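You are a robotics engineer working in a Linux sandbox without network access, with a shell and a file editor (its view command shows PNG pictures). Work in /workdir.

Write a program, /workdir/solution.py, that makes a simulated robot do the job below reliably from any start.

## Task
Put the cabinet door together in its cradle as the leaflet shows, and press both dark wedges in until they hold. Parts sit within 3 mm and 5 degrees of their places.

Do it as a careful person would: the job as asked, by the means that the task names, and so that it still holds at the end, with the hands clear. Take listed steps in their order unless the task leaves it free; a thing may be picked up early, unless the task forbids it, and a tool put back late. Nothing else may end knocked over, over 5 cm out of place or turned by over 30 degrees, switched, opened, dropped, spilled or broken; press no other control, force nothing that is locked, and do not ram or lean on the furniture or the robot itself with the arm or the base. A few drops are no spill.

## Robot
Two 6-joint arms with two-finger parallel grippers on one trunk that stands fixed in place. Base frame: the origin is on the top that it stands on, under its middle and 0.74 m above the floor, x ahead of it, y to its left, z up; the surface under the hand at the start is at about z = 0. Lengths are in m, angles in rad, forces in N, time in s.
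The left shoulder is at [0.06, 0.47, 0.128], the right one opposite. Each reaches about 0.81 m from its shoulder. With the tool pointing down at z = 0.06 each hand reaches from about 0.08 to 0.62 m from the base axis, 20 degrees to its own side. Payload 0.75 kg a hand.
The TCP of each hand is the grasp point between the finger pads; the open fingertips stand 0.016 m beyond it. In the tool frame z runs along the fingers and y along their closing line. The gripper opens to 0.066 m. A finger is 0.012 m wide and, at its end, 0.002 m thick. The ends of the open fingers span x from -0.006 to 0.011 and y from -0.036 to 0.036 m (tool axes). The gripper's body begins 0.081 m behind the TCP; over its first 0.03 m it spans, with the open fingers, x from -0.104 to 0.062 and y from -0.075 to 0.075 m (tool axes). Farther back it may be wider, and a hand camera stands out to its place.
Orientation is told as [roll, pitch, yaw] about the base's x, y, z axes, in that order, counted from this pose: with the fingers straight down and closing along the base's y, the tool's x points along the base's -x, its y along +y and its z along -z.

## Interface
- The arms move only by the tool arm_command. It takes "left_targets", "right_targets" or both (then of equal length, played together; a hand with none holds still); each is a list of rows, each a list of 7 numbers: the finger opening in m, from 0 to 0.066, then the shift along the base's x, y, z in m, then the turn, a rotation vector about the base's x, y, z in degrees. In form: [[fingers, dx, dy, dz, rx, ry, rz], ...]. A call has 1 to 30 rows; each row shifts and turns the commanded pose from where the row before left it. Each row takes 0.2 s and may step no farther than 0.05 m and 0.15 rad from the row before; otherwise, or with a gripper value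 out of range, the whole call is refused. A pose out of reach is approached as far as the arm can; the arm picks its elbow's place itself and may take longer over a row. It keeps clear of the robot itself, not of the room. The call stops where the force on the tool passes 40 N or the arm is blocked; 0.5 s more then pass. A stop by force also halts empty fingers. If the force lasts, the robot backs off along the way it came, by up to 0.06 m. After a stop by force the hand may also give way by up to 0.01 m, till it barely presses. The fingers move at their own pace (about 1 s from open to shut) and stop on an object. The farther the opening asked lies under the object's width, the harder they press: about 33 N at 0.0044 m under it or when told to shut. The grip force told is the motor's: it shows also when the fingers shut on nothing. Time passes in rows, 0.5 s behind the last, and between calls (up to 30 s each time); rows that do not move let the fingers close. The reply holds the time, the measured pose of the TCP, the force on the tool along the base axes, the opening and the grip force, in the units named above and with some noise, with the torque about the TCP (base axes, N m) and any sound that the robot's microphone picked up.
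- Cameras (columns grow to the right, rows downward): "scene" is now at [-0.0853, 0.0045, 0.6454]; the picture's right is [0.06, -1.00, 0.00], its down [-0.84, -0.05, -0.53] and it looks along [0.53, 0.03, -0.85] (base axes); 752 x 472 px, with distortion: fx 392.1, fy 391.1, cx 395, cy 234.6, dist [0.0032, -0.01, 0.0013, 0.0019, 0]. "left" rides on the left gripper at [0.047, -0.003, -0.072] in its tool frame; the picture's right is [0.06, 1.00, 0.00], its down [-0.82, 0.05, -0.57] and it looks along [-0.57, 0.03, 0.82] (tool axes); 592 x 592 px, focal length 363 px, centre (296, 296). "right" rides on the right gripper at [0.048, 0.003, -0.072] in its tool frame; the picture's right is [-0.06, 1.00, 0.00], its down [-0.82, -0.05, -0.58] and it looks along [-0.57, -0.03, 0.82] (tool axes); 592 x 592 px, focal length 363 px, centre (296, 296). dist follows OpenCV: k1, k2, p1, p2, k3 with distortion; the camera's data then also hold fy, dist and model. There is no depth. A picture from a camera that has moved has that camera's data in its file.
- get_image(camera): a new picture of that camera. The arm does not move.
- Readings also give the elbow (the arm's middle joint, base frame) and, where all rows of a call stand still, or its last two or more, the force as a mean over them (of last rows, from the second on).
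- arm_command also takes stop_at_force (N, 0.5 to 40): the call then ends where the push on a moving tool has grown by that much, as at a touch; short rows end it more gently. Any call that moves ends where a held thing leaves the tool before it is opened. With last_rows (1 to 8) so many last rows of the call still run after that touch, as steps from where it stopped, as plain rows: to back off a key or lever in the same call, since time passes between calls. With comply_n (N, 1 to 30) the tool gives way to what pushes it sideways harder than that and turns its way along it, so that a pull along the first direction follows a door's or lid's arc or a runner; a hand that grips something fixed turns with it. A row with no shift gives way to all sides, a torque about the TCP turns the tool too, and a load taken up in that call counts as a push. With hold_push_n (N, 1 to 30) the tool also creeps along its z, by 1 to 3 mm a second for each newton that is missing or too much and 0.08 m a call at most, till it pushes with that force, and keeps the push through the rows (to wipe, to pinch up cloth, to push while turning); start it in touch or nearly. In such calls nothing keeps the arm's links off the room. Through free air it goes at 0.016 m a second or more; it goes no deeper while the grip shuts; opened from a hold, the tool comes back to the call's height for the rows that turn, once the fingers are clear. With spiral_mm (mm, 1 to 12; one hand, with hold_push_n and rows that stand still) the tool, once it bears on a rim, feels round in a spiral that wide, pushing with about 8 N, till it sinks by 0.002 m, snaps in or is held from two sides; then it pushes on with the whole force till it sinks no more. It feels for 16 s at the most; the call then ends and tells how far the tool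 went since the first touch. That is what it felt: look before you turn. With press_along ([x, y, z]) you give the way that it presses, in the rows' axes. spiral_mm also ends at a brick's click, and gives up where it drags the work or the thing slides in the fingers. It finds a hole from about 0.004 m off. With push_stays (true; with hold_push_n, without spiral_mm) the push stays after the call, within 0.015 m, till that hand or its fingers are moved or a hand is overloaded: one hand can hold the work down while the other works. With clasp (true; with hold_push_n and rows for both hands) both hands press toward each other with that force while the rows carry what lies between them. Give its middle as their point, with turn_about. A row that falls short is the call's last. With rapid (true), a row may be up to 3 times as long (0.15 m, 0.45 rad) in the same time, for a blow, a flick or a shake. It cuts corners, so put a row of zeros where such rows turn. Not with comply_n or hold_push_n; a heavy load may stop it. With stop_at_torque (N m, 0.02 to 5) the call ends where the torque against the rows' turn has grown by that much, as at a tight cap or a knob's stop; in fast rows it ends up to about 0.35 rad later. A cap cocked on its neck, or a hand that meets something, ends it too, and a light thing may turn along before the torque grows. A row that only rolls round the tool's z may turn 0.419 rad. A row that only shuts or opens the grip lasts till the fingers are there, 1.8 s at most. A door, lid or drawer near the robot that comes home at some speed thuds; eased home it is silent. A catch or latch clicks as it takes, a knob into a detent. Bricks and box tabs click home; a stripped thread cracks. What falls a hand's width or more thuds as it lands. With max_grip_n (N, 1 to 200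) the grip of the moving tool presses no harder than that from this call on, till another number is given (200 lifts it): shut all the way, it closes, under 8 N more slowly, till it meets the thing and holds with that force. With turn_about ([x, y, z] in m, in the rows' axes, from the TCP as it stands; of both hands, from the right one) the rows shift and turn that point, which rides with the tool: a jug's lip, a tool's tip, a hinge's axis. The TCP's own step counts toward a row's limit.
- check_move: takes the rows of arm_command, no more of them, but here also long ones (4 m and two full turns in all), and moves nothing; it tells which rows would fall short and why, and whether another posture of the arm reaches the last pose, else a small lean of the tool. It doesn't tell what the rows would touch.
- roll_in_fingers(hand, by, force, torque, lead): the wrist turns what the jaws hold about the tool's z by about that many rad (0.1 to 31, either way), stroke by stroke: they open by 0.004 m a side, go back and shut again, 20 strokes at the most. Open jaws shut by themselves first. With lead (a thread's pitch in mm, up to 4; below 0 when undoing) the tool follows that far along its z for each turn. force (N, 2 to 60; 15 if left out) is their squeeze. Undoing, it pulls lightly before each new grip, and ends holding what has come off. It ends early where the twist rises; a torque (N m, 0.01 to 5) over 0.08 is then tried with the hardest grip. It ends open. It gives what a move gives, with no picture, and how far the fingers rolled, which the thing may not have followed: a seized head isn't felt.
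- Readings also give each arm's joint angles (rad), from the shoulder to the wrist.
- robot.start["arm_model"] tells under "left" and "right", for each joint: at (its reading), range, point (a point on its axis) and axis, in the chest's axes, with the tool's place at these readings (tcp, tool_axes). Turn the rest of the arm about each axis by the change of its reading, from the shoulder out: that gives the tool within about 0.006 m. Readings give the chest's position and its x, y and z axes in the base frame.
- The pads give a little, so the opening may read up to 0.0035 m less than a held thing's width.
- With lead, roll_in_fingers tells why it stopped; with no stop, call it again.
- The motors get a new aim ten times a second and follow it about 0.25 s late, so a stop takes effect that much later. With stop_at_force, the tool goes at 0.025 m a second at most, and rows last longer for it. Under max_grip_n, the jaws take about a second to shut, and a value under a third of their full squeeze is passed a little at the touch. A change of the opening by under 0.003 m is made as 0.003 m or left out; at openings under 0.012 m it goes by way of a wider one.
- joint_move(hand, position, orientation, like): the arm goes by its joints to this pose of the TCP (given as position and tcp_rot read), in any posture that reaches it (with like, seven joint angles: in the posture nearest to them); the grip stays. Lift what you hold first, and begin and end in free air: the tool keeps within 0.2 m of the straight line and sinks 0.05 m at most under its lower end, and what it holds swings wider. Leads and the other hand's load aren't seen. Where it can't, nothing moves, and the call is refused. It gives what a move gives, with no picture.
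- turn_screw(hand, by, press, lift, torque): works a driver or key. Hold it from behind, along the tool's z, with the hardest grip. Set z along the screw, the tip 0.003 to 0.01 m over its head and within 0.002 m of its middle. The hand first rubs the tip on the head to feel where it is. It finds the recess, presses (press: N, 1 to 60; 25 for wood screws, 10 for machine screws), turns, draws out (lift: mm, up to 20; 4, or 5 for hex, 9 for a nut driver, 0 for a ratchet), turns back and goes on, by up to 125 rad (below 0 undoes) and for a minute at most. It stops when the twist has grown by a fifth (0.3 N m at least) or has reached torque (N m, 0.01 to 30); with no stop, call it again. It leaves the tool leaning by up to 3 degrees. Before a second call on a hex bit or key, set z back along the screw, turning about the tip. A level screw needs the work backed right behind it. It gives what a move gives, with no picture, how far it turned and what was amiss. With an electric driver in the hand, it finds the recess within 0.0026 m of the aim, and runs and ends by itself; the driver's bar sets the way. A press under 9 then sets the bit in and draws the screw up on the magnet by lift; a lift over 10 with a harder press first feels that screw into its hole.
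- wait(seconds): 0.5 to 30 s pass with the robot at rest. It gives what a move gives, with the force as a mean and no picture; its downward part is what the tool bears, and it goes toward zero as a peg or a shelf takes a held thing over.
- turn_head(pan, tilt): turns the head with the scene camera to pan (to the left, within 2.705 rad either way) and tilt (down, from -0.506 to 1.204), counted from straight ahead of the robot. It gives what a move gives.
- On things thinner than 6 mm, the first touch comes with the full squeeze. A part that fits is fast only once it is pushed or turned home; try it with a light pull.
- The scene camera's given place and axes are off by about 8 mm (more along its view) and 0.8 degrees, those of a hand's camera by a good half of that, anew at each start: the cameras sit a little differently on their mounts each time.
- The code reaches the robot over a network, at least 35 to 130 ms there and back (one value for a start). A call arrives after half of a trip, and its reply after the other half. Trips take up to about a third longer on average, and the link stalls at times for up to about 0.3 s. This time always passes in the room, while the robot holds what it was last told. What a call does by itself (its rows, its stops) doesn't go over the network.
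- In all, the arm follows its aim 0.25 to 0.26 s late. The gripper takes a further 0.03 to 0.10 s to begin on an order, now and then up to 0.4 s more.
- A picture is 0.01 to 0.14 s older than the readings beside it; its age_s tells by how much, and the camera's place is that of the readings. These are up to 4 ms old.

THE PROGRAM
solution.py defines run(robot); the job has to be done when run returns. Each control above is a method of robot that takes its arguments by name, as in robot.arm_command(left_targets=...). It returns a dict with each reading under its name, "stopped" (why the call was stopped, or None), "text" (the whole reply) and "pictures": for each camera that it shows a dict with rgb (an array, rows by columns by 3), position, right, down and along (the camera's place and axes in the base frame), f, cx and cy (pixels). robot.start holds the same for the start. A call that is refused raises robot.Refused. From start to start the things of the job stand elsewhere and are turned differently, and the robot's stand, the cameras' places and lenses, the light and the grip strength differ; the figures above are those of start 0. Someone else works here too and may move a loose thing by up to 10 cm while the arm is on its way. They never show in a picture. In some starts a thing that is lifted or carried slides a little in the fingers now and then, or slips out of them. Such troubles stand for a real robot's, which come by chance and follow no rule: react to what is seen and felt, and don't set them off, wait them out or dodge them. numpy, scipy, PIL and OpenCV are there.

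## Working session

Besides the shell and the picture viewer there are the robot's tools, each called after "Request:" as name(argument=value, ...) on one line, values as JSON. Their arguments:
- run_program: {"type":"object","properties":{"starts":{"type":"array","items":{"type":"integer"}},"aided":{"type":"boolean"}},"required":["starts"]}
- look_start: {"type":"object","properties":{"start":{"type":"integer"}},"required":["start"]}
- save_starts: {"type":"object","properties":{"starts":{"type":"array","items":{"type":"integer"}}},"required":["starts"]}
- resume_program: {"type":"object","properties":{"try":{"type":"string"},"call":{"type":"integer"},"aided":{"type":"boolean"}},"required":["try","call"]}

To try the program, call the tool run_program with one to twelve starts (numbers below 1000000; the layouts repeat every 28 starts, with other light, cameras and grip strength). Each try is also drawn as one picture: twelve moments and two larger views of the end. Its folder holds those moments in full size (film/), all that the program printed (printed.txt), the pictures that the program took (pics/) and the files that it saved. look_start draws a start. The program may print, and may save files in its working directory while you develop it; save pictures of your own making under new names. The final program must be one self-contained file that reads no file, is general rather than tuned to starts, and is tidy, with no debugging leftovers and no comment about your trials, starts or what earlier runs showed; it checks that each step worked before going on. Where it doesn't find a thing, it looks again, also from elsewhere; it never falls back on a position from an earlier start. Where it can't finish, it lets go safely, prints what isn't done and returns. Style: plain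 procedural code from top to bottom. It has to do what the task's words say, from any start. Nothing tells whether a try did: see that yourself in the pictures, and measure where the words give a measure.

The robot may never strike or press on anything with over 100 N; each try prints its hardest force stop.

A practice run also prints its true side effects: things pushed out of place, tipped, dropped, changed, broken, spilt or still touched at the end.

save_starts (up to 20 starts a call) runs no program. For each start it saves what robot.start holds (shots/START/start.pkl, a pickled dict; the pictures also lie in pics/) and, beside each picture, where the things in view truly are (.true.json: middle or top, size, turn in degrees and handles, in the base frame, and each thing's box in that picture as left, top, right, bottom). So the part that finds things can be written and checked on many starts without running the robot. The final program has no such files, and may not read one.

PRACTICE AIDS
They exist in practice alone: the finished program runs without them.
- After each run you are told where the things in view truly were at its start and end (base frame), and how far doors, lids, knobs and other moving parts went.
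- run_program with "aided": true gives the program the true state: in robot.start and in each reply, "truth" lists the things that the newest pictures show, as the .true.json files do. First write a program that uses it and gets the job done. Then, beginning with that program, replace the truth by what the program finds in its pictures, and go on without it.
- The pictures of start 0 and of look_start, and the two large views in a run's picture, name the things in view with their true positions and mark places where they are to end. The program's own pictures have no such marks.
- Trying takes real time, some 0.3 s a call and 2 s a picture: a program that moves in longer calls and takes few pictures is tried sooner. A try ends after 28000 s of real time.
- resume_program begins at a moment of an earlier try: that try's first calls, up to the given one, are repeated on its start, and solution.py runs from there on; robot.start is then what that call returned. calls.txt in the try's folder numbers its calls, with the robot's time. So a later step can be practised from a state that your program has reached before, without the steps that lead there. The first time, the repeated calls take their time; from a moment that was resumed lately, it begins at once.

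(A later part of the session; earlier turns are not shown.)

```bash
cd /workdir; cat src/a_base.py src/b_kin.py src/c_shapes.py
```

```text
"""Puts the cabinet door together in its cradle and presses the two wedges in.

The cradle and the racks are found first. Every later picture is fitted to
their edges, which calibrates both arms as the work goes on. Each part is then
found, picked up, measured in the hand, handed over where that gives a better
hold, steered into its place and checked there.

Poses are 4 x 4 matrices in the base frame. A part's own axes are x through
its thickness, y along the door and z upward, as it sits in the finished door.
"""
import cv2
import numpy as np
from scipy.spatial import ConvexHull
from scipy.spatial.transform import Rotation

HANDS = ("left", "right")
OTHER = {"left": "right", "right": "left"}
OPEN = 0.066


# ---------------------------------------------------------------- poses

def rotation(vector):
    return cv2.Rodrigues(np.asarray(vector, float))[0]


def pose(axes=np.eye(3), place=(0, 0, 0)):
    result = np.eye(4)
    result[:3, :3] = axes
    result[:3, 3] = place
    return result


def shift(x=0.0, y=0.0, z=0.0):
    return pose(place=(x, y, z))


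def turn(x=0.0, y=0.0, z=0.0):
    return pose(rotation((x, y, z)))


def inverse(frame):
    return pose(frame[:3, :3].T, -frame[:3, :3].T @ frame[:3, 3])


def apply(frame, points):
    return np.asarray(points) @ frame[:3, :3].T + frame[:3, 3]


def nudged(frame, change):
    """The frame shifted by change[:3] and turned about its origin by change[3:]."""
    return pose(rotation(change[3:]) @ frame[:3, :3], frame[:3, 3] + change[:3])


def difference(goal, frame):
    """The change that nudges frame onto goal."""
    spin = Rotation.from_matrix(goal[:3, :3] @ frame[:3, :3].T).as_rotvec()
    return np.r_[goal[:3, 3] - frame[:3, 3], spin]


def length(vector):
    return float(np.linalg.norm(vector))


def unit(vector):
    return np.asarray(vector, float) / length(vector)


def spread_of(place, angle):
    """Covariance of a pose that is known to so many metres and radians."""
    return np.diag(np.r_[np.ones(3) * place, np.ones(3) * angle] ** 2)


def carried_to(origin, point):
    """Maps a small change of a body, told at origin, to the same change told at point."""
    result = np.eye(6)
    result[:3, 3:] = np.cross(np.eye(3), point - origin).T
    return result


# ---------------------------------------------------------------- arms

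SIDE = {"left": -1.0, "right": 1.0}
SHOULDER = {"left": np.array([0.06, 0.47, 0.128]), "right": np.array([0.06, -0.47, 0.128])}
UPPER_ARM = np.array([0.06, 0.0, 0.3])
FOREARM, WRIST = 0.3, 0.1997
JOINT_AXIS = (2, 1, 1, 2, 1, 2)
LOWEST = np.array([-2.95, -1.7, 0.12, -2.95, -1.75, -2.95])
HIGHEST = np.array([2.95, 1.15, 3.0, 2.95, 2.12, 2.95])
TOOL_DOWN = np.diag([-1.0, 1.0, -1.0])

# An arm's errors: its base (shift, turn), its six joint zeros, its camera's mount (shift, turn).
ERROR_SPREAD = np.r_[[0.010] * 3, [0.015] * 3, 0.01, 0.012, 0.012, 0.045, 0.035, 0.045,
                     [0.005] * 3, [0.008] * 3]
NO_ERRORS = np.zeros(18)


def about(axis, angles):
    """Rotations about one of the three axes, for an array of angles."""
    result = np.zeros(np.shape(angles) + (3, 3))
    i, j = (axis + 1) % 3, (axis + 2) % 3
    result[..., axis, axis] = 1
    result[..., i, i] = result[..., j, j] = np.cos(angles)
    result[..., j, i] = np.sin(angles)
    result[..., i, j] = -np.sin(angles)
    return result


def links(hand, joints, errors):
    """Axes and origins of the six links; the last one has its origin at the TCP."""
    joints = np.asarray(joints) + errors[6:12]
    axes = rotation(errors[3:6])
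    origin = SHOULDER[hand] + errors[:3] + np.zeros(joints.shape[:-1] + (3,))
    all_axes, origins = [], []
    for k, axis in enumerate(JOINT_AXIS):
        if k == 2:
            origin = origin + axes @ UPPER_ARM
        if k in (3, 5):
            origin = origin + axes[..., 2] * (FOREARM if k == 3 else WRIST)
        axes = axes @ about(axis, joints[..., k] * (SIDE[hand] if axis == 2 else 1))
        all_axes.append(axes)
        origins.append(origin)
    return all_axes, origins


def tool_pose(hand, joints, errors):
    axes, origins = links(hand, joints, errors)
    return pose(axes[5], origins[5])


def postures(hand, tools, errors):
    """Joint readings for an array of tool poses, with the wrist either way round; NaN if none."""
    base = rotation(errors[3:6])
    wrist = (tools[..., :3, 3] - WRIST * tools[..., :3, 2] - SHOULDER[hand] - errors[:3]) @ base
    upper, lean = length(UPPER_ARM), np.arctan2(UPPER_ARM[0], UPPER_ARM[2])
    reach = np.linalg.norm(wrist, axis=-1)
    reach = np.where((reach < upper + FOREARM - 0.004) & (reach > 0.1), reach, np.nan)
    waist = np.arctan2(wrist[..., 1], wrist[..., 0])
    rise = (np.arctan2(np.hypot(wrist[..., 0], wrist[..., 1]), wrist[..., 2])
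            - np.arccos((upper ** 2 + reach ** 2 - FOREARM ** 2) / (2 * upper * reach)))
    bend = np.arccos((reach ** 2 - upper ** 2 - FOREARM ** 2) / (2 * upper * FOREARM))
    rest = np.swapaxes(base @ about(2, waist) @ about(1, rise + bend), -1, -2) @ tools[..., :3, :3]
    result = []
    for way in (1, -1):
        joints = np.stack([
            SIDE[hand] * waist, rise - lean, bend + lean,
            SIDE[hand] * np.arctan2(way * rest[..., 1, 2], way * rest[..., 0, 2]),
            way * np.arccos(np.clip(rest[..., 2, 2], -1, 1)),
            SIDE[hand] * np.arctan2(way * rest[..., 2, 1], -way * rest[..., 2, 0])], -1) - errors[6:12]
        joints[~((joints > LOWEST) & (joints < HIGHEST)).all(-1)] = np.nan
        result.append(joints)
    return np.array(result)


def joint_slopes(hand, axes, origins, point):
    """How a frame at this point of the hand shifts and turns with each joint."""
    lines = np.array([axes[k][:, axis] * (SIDE[hand] if axis == 2 else 1) for k, axis in enumerate(JOINT_AXIS)])
    return np.c_[np.cross(lines, point - np.array(origins)), lines].T


def camera_model(arm, joints):
    """The hand camera's pose at these readings, and how it changes with the arm's errors."""
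    hand, errors = arm["hand"], arm["errors"]
    axes, origins = links(hand, joints, errors)
    camera = pose(axes[5], origins[5]) @ nudged(arm["mount"], errors[12:])
    slope = np.zeros((6, 18))
    slope[:, :6] = carried_to(origins[0], camera[:3, 3])
    slope[:, 6:12] = joint_slopes(hand, axes, origins, camera[:3, 3])
    slope[:3, 12:15] = slope[3:, 15:] = axes[5]
    return camera, slope


def calibrate(arm):
    """Fits the arm's errors to all the camera poses that its pictures have given."""
    for round_ in range(5):
        weight = np.diag(ERROR_SPREAD ** -2.0)
        pull = -weight @ arm["errors"]
        for joints, seen, trust in arm["sightings"]:
            camera, slope = camera_model(arm, joints)
            miss = difference(seen, camera)
            trust = trust / (1 + (miss @ trust @ miss / 60 if round_ > 1 else 0))
            weight += slope.T @ trust @ slope
            pull += slope.T @ trust @ miss
        arm["doubt"] = np.linalg.inv(weight)
        arm["errors"] = arm["errors"] + arm["doubt"] @ pull


# ---------------------------------------------------------------- shapes

UNKNOWN, TABLE, GREY, WOOD, RED, BROWN, WHITE, PAPER, ROBOT = range(9)
TABLE_AREA = np.array([[-0.12, -0.57], [0.74, 0.59]])

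PITCH = 0.15            # from one mortise to the next
STILE_TOP = 0.057       # of the lower stile
RAIL_BODY, RAIL_END = 0.06, 0.104
RAIL_HEIGHT = STILE_TOP + RAIL_BODY
PANEL_HEIGHT = 0.116
UPPER_HEIGHT = RAIL_HEIGHT + RAIL_BODY + 0.0225
DOOR_TOP = UPPER_HEIGHT + 0.0225
WEDGE_END = 0.024
RAILS = ("rail", "end rail", "middle rail")


def box(x0, x1, y0, y1, z0, z1):
    """Corners of a box given in millimetres."""
    return np.unique([[x, y, z] for x in (x0, x1) for y in (y0, y1) for z in (z0, z1)], axis=0) / 1000


def block(x, y, z0, z1):
    return box(-x, x, -y, y, z0, z1)


def slotted(x, y, z0, z1, slot, ends, floor=None):
    """A bar along y with slots through it, between pairs of ends, and perhaps a groove."""
    ends = [-y, *ends, y]
    return ([box(-x, -slot, -y, y, z0, z1), box(slot, x, -y, y, z0, z1)]
            + [box(-slot, slot, a, b, *(floor or (z0, z1))) for a, b in zip(ends[::2], ends[1::2])])


def drum(radius, z0, z1, x=0.0):
    angles = (np.arange(8) + 0.5) * np.pi / 4
    return np.array([[x + radius * np.cos(a), radius * np.sin(a), z]
                     for a in angles for z in (z0, z1)]) / 1000


def solid_of(solids, material, dots=()):
    """What the ray caster needs of a union of convex solids."""
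    planes = [np.unique(np.round(ConvexHull(solid).equations, 6) + 0.0, axis=0) for solid in solids]
    most = max(map(len, planes))
    corners = np.vstack(solids)
    return {"solids": solids, "material": material, "dots": np.reshape(dots, (-1, 3)) / 1000,
            "planes": np.array([np.vstack([p] + [p[:1]] * (most - len(p))) for p in planes]),
            "low": corners.min(0), "high": corners.max(0),
            "boxes": np.array([[solid.min(0), solid.max(0)] for solid in solids])}


def within(shape, points, margin=0.0):
    planes = shape["planes"]
    return ((np.einsum("sfk,pk->psf", planes[..., :3], points) + planes[..., 3]).max(2) < margin).any(1)


def shape_of(solids, material, dots=()):
    """A solid with points along its edges, for fitting, and over its skin, for finding."""
    shape = solid_of(solids, material, dots)
    points, ways = [], []
    for solid, planes in zip(solids, shape["planes"]):
        planes = np.unique(planes, axis=0)
        on = np.abs(solid @ planes[:, :3].T + planes[:, 3]) < 3e-6
        for i, j in zip(*np.triu_indices(len(solid), 1)):
            span = length(solid[i] - solid[j])
            if (on[i] & on[j]).sum() >= 2 and span > 0.003:
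                count = max(2, round(min(span, np.sqrt(span * 0.03)) / 0.002))
                steps = 0.0008 + (span - 0.0016) * (np.arange(count) + 0.5) / count
                way = (solid[i] - solid[j]) / span
                points.append(solid[j] + steps[:, None] * way)
                ways.append(np.tile(way, (count, 1)))
    points, ways = np.vstack(points), np.vstack(ways)
    across = np.cross(ways, [0.53, 0.31, 0.79])
    across /= np.linalg.norm(across, axis=1)[:, None]
    buried = sum(within(shape, points + 1e-4 * (np.cos(a) * across + np.sin(a) * np.cross(ways, across)))
                 for a in (np.arange(48) + 0.37) * np.pi / 24)
    true_edge = (np.abs(buried - 24) > 1.5) & (buried < 47)
    ring = np.array([[np.cos(a), np.sin(a), 0] for a in np.arange(10) * np.pi / 5])
    shape["points"] = np.vstack([points[true_edge]] + [dot + 0.0038 * ring for dot in shape["dots"]])
    shape["ways"] = np.vstack([ways[true_edge]] + [np.cross([0, 0, 1], ring)] * len(shape["dots"]))
    rim = 0.004 + 0.1 * np.median(shape["high"] - shape["low"])
    cloud = np.random.default_rng(0).uniform(shape["low"] - rim, shape["high"] + rim, (12000, 3))
    shape["skin"] = cloud[within(shape, cloud) & ~within(shape, cloud, -0.004)][:120]
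    shape["halo"] = cloud[within(shape, cloud, rim) & ~within(shape, cloud, 0.003)][:120]
    return shape


def rail_solids(core):
    """A rail whose wood between the two lips spans core; the rest is groove."""
    tenons = [np.vstack([block(3.75, 13.5, 60 * end, 101.2 * end), block(1.85, 11.6, 104 * end, 104 * end)])
              for end in (-1, 1)]
    lips = [box(4 * face, 10 * face, -22.5, 22.5, -60, 60) for face in (-1, 1)]
    return lips + [box(-4, 4, *core, -60, 60)] + tenons


def make_shapes():
    mortises = [middle + side for middle in (-150, 0, 150) for side in (-13.75, 13.75)]
    cradle = [box(-36, -10, -220, 220, 0, 36), box(10, 36, -220, 220, 0, 36), block(10, 200, 0, 12),
              box(-10, 10, 200, 220, 0, 36), box(-10, 10, -220, -200, 0, 36)]
    rail_rack = slotted(25, 105, 0, 46.4, 4.1, [m + s for m in (-75, 0, 75) for s in (-14, 14)])
    panel_rack = slotted(75, 55, 0, 49, 61, [-40.3, -23.7, 23.7, 40.3])
    panel = [np.vstack([block(3.4, 56.5, -64, 64), block(0.6, 60.5, -68, 68)]),
             np.vstack([block(3.4, 49.2, -56.7, 56.7), block(8, 32.5, -40, 40)])]
    leaflet = np.vstack([block(96, 210, 0, 0), box(60, 66, -210, 210, 265, 265)])
    return {
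        "cradle": shape_of(cradle, GREY, [(x, y, 36) for x in (-24, 24) for y in (-190, 0, 190)]),
        "lower stile": shape_of(slotted(10, 200, 12, 57, 4, mortises, (12, 48)), WOOD),
        "rail rack": shape_of([solid[:, [1, 0, 2]] for solid in rail_rack], WOOD),
        "panel rack": shape_of([solid[:, [1, 0, 2]] for solid in panel_rack], WOOD),
        "wedge block": shape_of([block(17, 45, 0, 21)], WOOD),
        "leaflet": shape_of([leaflet], PAPER),
        "racks": shape_of([block(10, 200, 36, 57), box(-85, 125, 275, 325, 0, 46),
                           box(-5, 105, -405, -255, 0, 49), box(-82, -48, -355, -265, 0, 21)], WOOD),
        "rail": shape_of(rail_solids((-22.5, 22.5)), WOOD),
        "end rail": shape_of(rail_solids((-22.5, 13.5)), WOOD),
        "middle rail": shape_of(rail_solids((-13.5, 13.5)), WOOD),
        "panel": shape_of(panel, RED),
        "upper stile": shape_of(slotted(10, 200, -22.5, 22.5, 4, [-174.3, *mortises[1:5], 174.3],
                                        (-13.5, 22.5)), WOOD),
        "wedge": shape_of([np.vstack([block(3.7, 6, 24, 24), block(3.7, 3, -24, -24)])], BROWN),
        "finger": solid_of([np.vstack([box(2, 8, -0.5, 3, 17, 17), box(-26, 28, 4, 25, -46, -53),
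                                       box(-21, 22, 4, 26, -76, -76)])], ROBOT),
        "gripper": solid_of([box(-22, 23, -76, 76, -101, -74), box(-39, 23, -20, 20, -136, -74),
                             box(39, 63, -11, 11, -93, -72), box(-130, -39, -24, 28, -140, -92)], ROBOT),
        "wrist": solid_of([block(26, 28, -25, 66)], ROBOT),
        "forearm": solid_of([block(30, 45, -35, 90), block(20, 22, 90, 190), block(27, 35, 190, 320)], ROBOT),
        "upper arm": solid_of([block(32, 55, -35, 70), block(20, 22, 70, 310),
                               box(-20, 90, -45, 45, 268, 332)], ROBOT),
        "arm base": solid_of([drum(112, 0, 12), drum(62, 0, 150), box(-230, 0, -60, 60, 0, 70)], ROBOT),
        "pole": solid_of([drum(50, 0, 45), block(35, 30, 45, 130),
                          np.vstack([block(22, 20, 130, 130), box(-170, -120, -20, 20, 420, 420)])], ROBOT),
        "head": solid_of([box(-200, -40, -80, 80, 440, 720)], ROBOT),
    }


SHAPES = make_shapes()

# Where the racks stand beside the cradle, and where they hold the panels and wedges.
JIG = {"cradle": (0, 0), "lower stile": (0, 0), "rail rack": (0.02, 0.30),
       "panel rack": (0.05, -0.33), "wedge block": (-0.065, -0.31)}
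STOCK = {"panel 1": ("panel rack", (-0.031, 0, 0.074)), "panel 2": ("panel rack", (0.033, 0, 0.074)),
         "wedge 1": ("wedge block", (0, 0.022, 0.028)), "wedge 2": ("wedge block", (0, -0.022, 0.028))}
STANDS = [(SHAPES["pole"], pose())] + [(SHAPES["arm base"], shift(*SHOULDER[hand][:2])) for hand in HANDS]


def hand_bodies(tool, opening):
    finger = shift(y=opening / 2)
    return [(SHAPES["finger"], tool @ finger), (SHAPES["finger"], tool @ np.diag([1, -1, 1, 1]) @ finger),
            (SHAPES["gripper"], tool)]


def arm_bodies(arm, joints=None):
    """The arm, as it stands now or in the given posture, as shapes with their poses."""
    axes, origins = links(arm["hand"], arm["joints"] if joints is None else joints, arm["errors"])
    limbs = [(SHAPES[name], pose(axes[k], origins[k])) for name, k in (("wrist", 4), ("forearm", 2), ("upper arm", 1))]
    return hand_bodies(pose(axes[5], origins[5]), arm["width"]) + limbs
```

```bash
cd /workdir; cat src/d_see.py
```

```text
# ---------------------------------------------------------------- pictures

def cast(bodies, eye, rays):
    """Depth, material, surface normal and body number of what each ray meets first."""
    depth = np.where(rays[:, 2] < -1e-6, -eye[2] / np.minimum(rays[:, 2], -1e-6), 9.0)
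    ground = (eye + rays * depth[:, None])[:, :2]
    on_table = (depth < 5) & ((ground > TABLE_AREA[0]) & (ground < TABLE_AREA[1])).all(1)
    material = np.where(on_table, TABLE, UNKNOWN)
    normal = np.tile([0.0, 0.0, 1.0], (len(rays), 1))
    owner = np.full(len(rays), -1)
    for number, (shape, frame) in enumerate(bodies):
        start, ways = (eye - frame[:3, 3]) @ frame[:3, :3], rays @ frame[:3, :3] + 1e-12
        one, two = (shape["low"] - start) / ways, (shape["high"] - start) / ways
        near, far = np.minimum(one, two).max(1), np.maximum(one, two).min(1)
        met = np.nonzero((near <= far) & (far > 0) & (near < depth))[0]
        if not len(met):
            continue
        planes = shape["planes"]
        slope = (ways[met] @ planes[..., :3].reshape(-1, 3).T).reshape(len(met), *planes.shape[:2])
        slope[np.abs(slope) < 1e-12] = 1e-12
        cuts = -(planes[..., :3] @ start + planes[..., 3]) / slope
        entries = np.where(slope < 0, cuts, -9)
        face, entry = entries.argmax(2), entries.max(2)
        entry[(entry > np.where(slope > 0, cuts, 9).min(2)) | (entry <= 0)] = 99
        solid = entry.argmin(1)
        rows = np.nonzero(entry.min(1) < depth[met])[0]
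        met, solid = met[rows], solid[rows]
        depth[met], material[met], owner[met] = entry[rows, solid], shape["material"], number
        normal[met] = planes[solid, face[rows, solid], :3] @ frame[:3, :3].T
        for dot in shape["dots"]:
            material[met[np.linalg.norm(start + ways[met] * depth[met, None] - dot, axis=1) < 0.0038]] = WHITE
    return depth, material, normal, owner


def view_of(picture):
    """A picture without lens distortion, with its camera's told pose."""
    rgb, focus = picture["rgb"], picture["f"]
    centre = np.array([picture["cx"], picture["cy"]]) - 0.5
    if picture.get("dist") is not None:
        lens = np.array([[focus, 0, centre[0]], [0, picture.get("fy", focus), centre[1]], [0, 0, 1]])
        ideal = np.array([[focus, 0, centre[0]], [0, focus, centre[1]], [0, 0, 1]])
        maps = cv2.initUndistortRectifyMap(lens, np.array(picture["dist"], float), None, ideal,
                                           rgb.shape[1::-1], cv2.CV_32FC1)
        rgb = cv2.remap(rgb, *maps, cv2.INTER_CUBIC, borderMode=cv2.BORDER_REPLICATE)
    u, _, v = np.linalg.svd(np.array([picture["right"], picture["down"], picture["along"]]).T)
    return {"image": cv2.GaussianBlur(rgb.astype(np.float32), (0, 0), 0.6), "focus": focus, "centre": centre,
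            "size": np.array(rgb.shape[1::-1]), "pose": pose(u @ v, picture["position"]), "robot": []}


def project(view, points):
    seen = (points - view["pose"][:3, 3]) @ view["pose"][:3, :3]
    return seen[..., :2] / np.maximum(seen[..., 2:], 1e-4) * view["focus"] + view["centre"], seen[..., 2]


def rays_of(view, pixels):
    return np.c_[(pixels - view["centre"]) / view["focus"], np.ones(len(pixels))] @ view["pose"][:3, :3].T


def look_through(view, bodies, pixels):
    return cast(bodies + view["robot"], view["pose"][:3, 3], rays_of(view, pixels))


def in_frame(view, pixels, depth):
    return (depth > 0.02) & ((pixels > 3) & (pixels < view["size"] - 4)).all(-1)


def colours_at(view, pixels):
    column, row = np.clip(np.round(pixels).astype(int), 0, view["size"] - 1).T
    return view["image"][row, column]


def table_colour(view, bodies):
    """Logarithm of the bare table's colour in this view, or None if too little of it shows."""
    pixels = np.mgrid[8:view["size"][0]:16, 8:view["size"][1]:16].reshape(2, -1).T.astype(float)
    colours = np.log(colours_at(view, pixels[look_through(view, bodies, pixels)[1] == TABLE]) + 4)
    if len(colours) < 80:
        return None
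    warmth, light = colours[:, 0] - colours[:, 2], colours.mean(1)
    alike = (np.abs(warmth - warmth[:, None]) < 0.07) & (np.abs(light - light[:, None]) < 0.15)
    return np.median(colours[alike[alike.sum(1).argmax()]], 0)


# Per material: least and most warmth and redness against the table's colour, and its brightness.
LOOKS = np.array([[-9, 9, -9, 9, 0.5], [-0.3, 0.11, -9, 9, 0.62], [0.06, 0.36, -9, 9, 0.42],
                  [0.37, 9, -9, 0.145, 0.85], [0.6, 9, 0.17, 9, 0.55], [0.45, 9, 0.125, 0.23, 0.3],
                  [0.05, 0.45, -9, 9, 1.1], [0.07, 0.36, -9, 9, 1.1], [-9, 9, -9, 9, 0.15]])


def off_colour(view, colours, material):
    """How far these colours lie outside the material's range; not above zero if within it."""
    tint = np.log(colours + 4) - view["table"]
    warmth = tint[..., 0] - tint[..., 2]
    redness = tint[..., 0] - tint[..., 1] - 0.33 * warmth
    looks = np.moveaxis(LOOKS[material], -1, 0)
    glare = np.where(colours[..., 0] > 247, 0.3, 0.0)
    return np.maximum(np.maximum(looks[0] - warmth - glare, warmth - looks[1]),
                      np.maximum(looks[2] - redness - glare, redness - looks[3]))


# ---------------------------------------------------------------- fitting edges

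def edge_samples(view, bodies, numbers, gap):
    """Points about gap pixels apart on those edges of the numbered bodies that should show."""
    points = np.vstack([apply(bodies[n][1], bodies[n][0]["points"]) for n in numbers])
    ways = np.vstack([bodies[n][0]["ways"] @ bodies[n][1][:3, :3].T for n in numbers])
    pixels, depth = project(view, points)
    along = (project(view, points + 1e-4 * ways)[0] - pixels) / 1e-4
    scale = np.linalg.norm(along, axis=1)
    kept = np.nonzero(in_frame(view, pixels, depth) & (scale * depth > 0.15 * view["focus"])
                      & (np.arange(len(points)) * 0.618034 % 1 < scale * 0.002 / gap))[0]
    kept = kept[look_through(view, bodies, pixels[kept])[0] > depth[kept] - 4e-4]
    across = along[kept, ::-1] * [1, -1] / scale[kept, None]
    far, sides, normal, _ = look_through(view, bodies, np.vstack([pixels[kept] - 1.3 * across,
                                                                  pixels[kept] + 1.3 * across]))
    far, sides, normal = far.reshape(2, -1), sides.reshape(2, -1), normal.reshape(2, -1, 3)
    light = np.log(LOOKS[sides, 4] * (0.62 + 0.38 * np.maximum(normal[..., 2], -0.5)))
    flat = ((sides[0] == sides[1]) & ((normal[0] * normal[1]).sum(1) > 0.98)
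            & (np.abs(far[0] - far[1]) < 0.003 + 0.01 * depth[kept]))
    shows = ~flat & ~((sides == ROBOT) & (far < depth[kept] + 0.003)).any(0)
    step = np.where((sides != UNKNOWN).all(0), light[1] - light[0], 0)
    return {"points": points[kept][shows], "pixels": pixels[kept][shows], "depth": depth[kept][shows],
            "across": across[shows], "sides": sides[:, shows], "step": step[shows]}


def edge_slopes(view, samples, centre):
    """Pixels that each sample moves across its edge as the body is nudged about centre."""
    ray = (samples["pixels"] - view["centre"]) / view["focus"]
    pull = np.c_[samples["across"], -(samples["across"] * ray).sum(1)] * view["focus"] / samples["depth"][:, None]
    pull = pull @ view["pose"][:3, :3].T
    return np.c_[pull, np.cross(samples["points"] - centre, pull)]


def edges_near(view, samples, reach):
    """Offsets and worths of the likeliest picture edges within reach pixels of each sample."""
    steps = np.arange(-2 * reach - 5, 2 * reach + 6) * 0.5
    line = samples["pixels"][:, None] + steps[:, None] * samples["across"][:, None]
    colours = 0
    for aside in (-1.5, 0, 1.5):
        spots = (line + aside * (samples["across"][:, ::-1] * [-1, 1])[:, None]).astype(np.float32)
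        colours = colours + cv2.remap(view["image"], spots[..., 0], spots[..., 1], cv2.INTER_LINEAR,
                                      borderMode=cv2.BORDER_REPLICATE) / 3
    light = colours.mean(2)
    change = colours[:, 6:-2] - colours[:, 2:-6]
    contrast = np.sqrt((change ** 2).mean(2))
    strength = contrast / (np.maximum(light[:, :-8], light[:, 8:]) * 0.7 + 45)
    worth = strength / (strength + 0.08) * np.clip(strength / 0.04 - 0.5, 0, 1)
    for side, part in zip(samples["sides"], (np.s_[:, :-8], np.s_[:, 8:])):
        wrong = off_colour(view, colours[part], side[:, None]) - 2 / (light[part] + 3)
        worth *= np.clip(1 - wrong / 0.15, 0.05, 1)
    shaded = (samples["sides"][0] == samples["sides"][1]) | (samples["sides"] == WHITE).any(0)
    reverse = (np.abs(samples["step"]) > 0.25)[:, None] & (change.mean(2) * samples["step"][:, None] < 0)
    worth *= np.where(reverse, np.where(shaded, 0.3, 0.7)[:, None], 1)
    before, here, after = contrast[:, :-2], contrast[:, 1:-1], contrast[:, 2:]
    worth = worth[:, 1:-1] * ((here >= before) & (here > after))
    offsets = steps[5:-5] + 0.25 * np.clip((before - after) / np.minimum(before - 2 * here + after, -1e-6), -1, 1)
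    best = np.argsort(-worth, axis=1)[:, :3 + reach // 10]
    return np.take_along_axis(offsets, best, 1), np.take_along_axis(worth, best, 1)


def best_change(slopes, offsets, worth, root, reach, rng):
    """Anneals toward the change, among those that root allows, that puts most samples on edges."""
    moves = (slopes @ root).astype(np.float32)
    steps = np.arange(-2 * reach, 2 * reach + 1, dtype=np.float32) * 0.5
    gaps = (steps[None, None] - offsets.T[..., None].astype(np.float32)) ** 2
    rows = np.arange(len(moves)) * len(steps)
    tries = np.vstack([np.zeros(6), rng.normal(size=(1500, 6)) * rng.uniform(0.5, 1.3, (1500, 1))])
    stiffness = moves.T @ moves / len(moves)
    width = max(np.sqrt(np.trace(stiffness)) / 3, 1.0)
    while True:
        table = (np.exp(gaps * np.float32(-0.5 / width ** 2)) * worth.T[..., None]).max(0).ravel()
        scatter = np.linalg.cholesky(np.linalg.inv(stiffness / (0.6 * width) ** 2 + 4 * np.eye(6)))
        for _ in range(2):
            cells = np.clip((tries.astype(np.float32) @ moves.T * 2 + 2 * reach + 0.5).astype(int), 0, 4 * reach)
            best = tries[np.argsort(0.002 * (tries ** 2).sum(1) - table[cells + rows].mean(1))[:40]]
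            tries = np.vstack([best, np.repeat(best, 12, 0)
                               + rng.normal(size=(480, 6)) @ scatter.T * rng.uniform(0.2, 1, (480, 1))])
        if width <= 1:
            return root @ best[0]
        width = max(width * 0.65, 1.0)


def align(gather, start, doubt, rng):
    """Fits a pose to picture edges. gather(pose, gap) lists (view, samples, slopes) for that pose.

    Gives the pose, the weight of what was seen, and the share of the outline that was found.
    """
    frame, root, prior = start, np.linalg.cholesky(doubt), np.linalg.inv(doubt)
    unseen = {"pose": start, "weight": np.zeros((6, 6)), "support": 0.0, "worth": 0.0, "count": 0}
    for share, width in ((1, 0), (0.35, 0), (0, 2.5), (0, 1.4), (0, 1)):
        seen = [item for item in gather(frame, 8 if share else 3) if len(item[2])]
        if sum(len(item[2]) for item in seen) < 8:
            return unseen
        slopes = np.vstack([item[2] for item in seen])
        blur = np.sqrt(((slopes @ root * share) ** 2).sum(1).mean())
        if share and blur < 1.2:
            continue
        reach = int(min(90, 3 * blur + 5))
        offsets, worth = map(np.vstack, zip(*(edges_near(view, samples, reach) for view, samples, _ in seen)))
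        if share:
            frame = nudged(frame, best_change(slopes, offsets, worth, root * share, reach, rng))
            continue
        nearest = (worth * np.exp(-0.5 * (offsets / width) ** 2)).argmax(1)[:, None]
        offsets, worth = np.take_along_axis(offsets, nearest, 1)[:, 0], np.take_along_axis(worth, nearest, 1)[:, 0]
        change = np.zeros(6)
        for _ in range(4):
            trust = worth / (1 + ((offsets - slopes @ change) / (0.5 * width)) ** 2) ** 2
            weight = slopes.T @ (slopes * trust[:, None])
            change = np.linalg.solve(weight + prior, slopes.T @ (trust * offsets) - prior @ difference(frame, start))
        frame = nudged(frame, change)
    worth = worth * (np.abs(offsets - slopes @ change) < 1.2)
    sides = np.hstack([item[1]["sides"] for item in seen])
    outline = (sides[0] != sides[1]) & (sides != UNKNOWN).all(0)
    return {"pose": frame, "weight": weight, "worth": float(worth.mean()), "count": int(outline.sum()),
            "support": float((worth[outline] > 0.2).sum() / (outline.sum() + 3))}


def fit_camera(view, fixed, others, start, doubt, rng):
    """Fits the view's pose to the fixed bodies."""
    def gather(frame, gap):
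        moved = {**view, "pose": frame}
        samples = edge_samples(moved, fixed + others, range(len(fixed)), gap)
        return [(moved, samples, -edge_slopes(moved, samples, frame[:3, 3]))]
    return align(gather, start, doubt, rng)


def fit_body(views, shape, others, start, doubt, rng):
    """Fits one body's pose to several views."""
    def gather(frame, gap):
        each = [edge_samples(view, [(shape, frame)] + others, [0], gap) for view in views]
        return [(view, samples, edge_slopes(view, samples, frame[:3, 3])) for view, samples in zip(views, each)]
    return align(gather, start, doubt, rng)


def showing(view, points, others):
    """Which of the points lie in the picture and are not hidden."""
    pixels, depth = project(view, points)
    shown = in_frame(view, pixels, depth)
    shown[shown] = look_through(view, others, pixels[shown])[0] > depth[shown] - 0.002
    return shown


def clearest(views, body, others, count):
    """The views that show the body best, from directions that differ."""
    ways = np.array([view["pose"][:3, 3] - body[1][:3, 3] for view in views])
    far = np.linalg.norm(ways, axis=1)
    points = apply(body[1], body[0]["skin"][:40])
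    worth = np.array([showing(view, points, others).mean() for view in views]) ** 2 / far ** 0.5
    ways = ways / far[:, None]
    chosen = []
    while len(chosen) < count and worth.max() > 0:
        chosen.append(views[worth.argmax()])
        worth = worth * np.minimum(np.linalg.norm(ways - ways[worth.argmax()], axis=1) / 0.6, 1)
    return chosen


# ---------------------------------------------------------------- finding loose things

def silhouette(view, bodies):
    mask = np.zeros(view["size"][::-1], np.uint8)
    for shape, frame in bodies:
        for solid in shape["solids"]:
            pixels, depth = project(view, apply(frame, solid))
            if depth.max() > 0.01 and depth.min() > -0.01:
                corners = cv2.convexHull(np.clip(pixels, -20000, 20000).round().astype(np.int32))
                cv2.fillConvexPoly(mask, corners, 1)
    return cv2.dilate(mask, np.ones((3, 3), np.uint8)) > 0


def evidence(view, material, known):
    """Per pixel: 1 for the material where nothing known explains it, -2 where it can't be, else about 0."""
    image = view["image"]
    bare = off_colour(view, image, TABLE) <= 0
    match = off_colour(view, image, material) <= 0
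    if material in (GREY, PAPER):
        match &= (np.log(image + 4).mean(2) > view["table"].mean() + 0.1) == (material == PAPER)
    coarse = np.mgrid[2:view["size"][0]:4, 2:view["size"][1]:4].T
    ground = cast([], view["pose"][:3, 3], rays_of(view, coarse.reshape(-1, 2)))[1].reshape(coarse.shape[:2])
    ground = cv2.resize(ground, tuple(view["size"].tolist()), interpolation=cv2.INTER_NEAREST) == TABLE
    same = [body for body in known if body[0]["material"] in (material, PAPER)]
    result = np.where(bare, -2.0, 0.3 if material in (GREY, PAPER) else -0.5).astype(np.float32)
    result[silhouette(view, known)] = 0
    result[match] = ((ground | (material == PAPER)) & ~silhouette(view, same))[match]
    result[silhouette(view, view["robot"])] = 0
    result[[0, -1]] = result[:, [0, -1]] = 0
    return result


def votes(views, maps, points):
    """Each view's evidence for these points."""
    result = []
    for view, found in zip(views, maps):
        seen = (points - view["pose"][:3, 3].astype(np.float32)) @ view["pose"][:3, :3].astype(np.float32)
        pixels = seen[..., :2] * (view["focus"] / np.maximum(seen[..., 2:], 1e-3)) + (view["centre"] + 0.5)
        pixels = np.clip(pixels, 0, view["size"] - 1).astype(np.int32)
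        result.append(found[pixels[..., 1], pixels[..., 0]])
    return np.array(result)


def agreement(ballots):
    return ballots.sum(0) / ((ballots != 0).sum(0) + 0.15 * len(ballots))


def likely_poses(views, shape, known, upright, count, rng):
    """Different poses in which the shape fills the unexplained patches of its colour."""
    maps = [evidence(view, shape["material"], known) for view in views]
    seeds = []
    for view, found in zip(views, maps):
        pixels = np.argwhere(found == 1)[:, ::-1]
        rays = rays_of(view, pixels[rng.permutation(len(pixels))[:2000]])
        rays = rays[rays[:, 2] < -0.1]
        heights = rng.uniform(0.003, 0.03, len(rays)) * rng.choice([1, 1, 1, 3, 8], len(rays))
        seeds.append(view["pose"][:3, 3] + rays * ((heights - view["pose"][2, 3]) / rays[:, 2])[:, None])
    seeds = np.vstack(seeds).astype(np.float32)
    seeds = seeds[((seeds[:, :2] > TABLE_AREA[0]) & (seeds[:, :2] < TABLE_AREA[1])).all(1)]
    seeds = seeds[agreement(votes(views, maps, seeds)) > 0.5]
    if not len(seeds):
        return []
    size = shape["high"] - shape["low"]
    corners = np.vstack(shape["solids"])
    rests = [np.eye(3)] if upright else [rotation((0, np.pi / 2, 0)), rotation((np.pi / 2, 0, 0)), np.eye(3)]
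    rests = np.array([rest for rest in rests if upright or np.abs(rest[2] @ size) < 0.15])
    total = 4000
    leans = (rng.random((total, 1)) < 0.4) & (not upright)
    axes = (Rotation.from_rotvec(rng.normal(size=(total, 3)) * [0.2, 0.2, 0] * leans).as_matrix()
            @ about(2, rng.uniform(-1, 1, total) * (1.2 if upright else np.pi)) @ rests[rng.integers(len(rests), size=total)])
    places = seeds[rng.integers(len(seeds), size=total)] - np.einsum(
        "nij,nj->ni", axes, shape["skin"][rng.integers(len(shape["skin"]), size=total)] * 0.6)
    places[:, 2] *= (rng.random(total) < 0.4) & (not upright)
    family = np.arange(total)
    rounds = 16
    for step, keep, samples in zip(np.geomspace(1, 0.08, rounds), np.geomspace(100, 16, rounds).astype(int),
                                   np.geomspace(30, 120, rounds).astype(int)):
        places[:, 2] = np.maximum(places[:, 2], -(axes[:, 2] @ corners.T).min(1))
        points = np.vstack([shape["skin"][:samples], shape["halo"][:samples]])
        ballots = votes(views, maps, (points @ np.swapaxes(axes, 1, 2) + places[:, None]).astype(np.float32))
        score = agreement(ballots[..., :samples]).mean(1) + 0.4 * (ballots[..., samples:].min(0) < 0).mean(1)
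        score -= ((places[:, :2] < TABLE_AREA[0]) | (places[:, :2] > TABLE_AREA[1])).any(1)
        order = np.argsort(-score)
        chosen = []
        for index in order[np.sort(np.unique(family[order], return_index=True)[1])]:
            alike = np.abs(np.einsum("nij,ij->nj", axes[chosen], axes[index])).min(1, initial=1) > 0.96
            if not (alike & (np.linalg.norm(places[chosen] - places[index], axis=1) < 0.1 * size.max())).any():
                chosen.append(index)
            if len(chosen) == keep:
                break
        best = [(pose(axes[index], places[index]), score[index]) for index in chosen[:count]]
        family = np.repeat(np.arange(len(chosen)), 20)
        axes, places = axes[chosen][family], places[chosen][family]
        change = rng.normal(size=(len(family), 6)) * step * (rng.random((len(family), 6)) < 0.45)
        change[::20] = 0
        slide = np.einsum("nij,nj->ni", axes, change[:, :3] * (0.15 * size + 0.008))
        spin = np.einsum("nij,nj->ni", axes, change[:, 3:] * 0.03 / (np.sqrt(size @ size - size ** 2) + 0.04))
        level = (rng.random(len(family)) < 0.4) | upright
        slide[level, 2] = spin[level, :2] = 0
        axes, places = Rotation.from_rotvec(spin).as_matrix() @ axes, places + slide
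    return best


def own_spread(frame, place, angle):
    """Like spread_of, with the doubts given along the frame's own axes."""
    axes = np.kron(np.eye(2), frame[:3, :3])
    return axes @ spread_of(place, angle) @ axes.T


def find(views, shape, known, rng, upright=False):
    """The best fit of the shape to the things in these views that are not yet known, or None."""
    size = shape["high"] - shape["low"]
    lever = np.sqrt(size @ size - size ** 2)
    best = None
    for frame, score in likely_poses(views, shape, known, upright, 6, rng):
        chosen = clearest(views, (shape, frame), known, 4)
        if score < 0.2 or (best and score < best["score"] - 0.15) or not chosen:
            break
        for share in (1, 0.5):
            doubt = own_spread(frame, share * (0.004 + 0.03 * size), share * 0.012 / (lever + 0.02))
            found = fit_body(chosen, shape, known, frame, doubt, rng)
            frame = found["pose"]
        found.update(score=score, merit=found["support"] + found["worth"] + score)
        if not best or found["merit"] > best["merit"]:
            best = found
    return best
```

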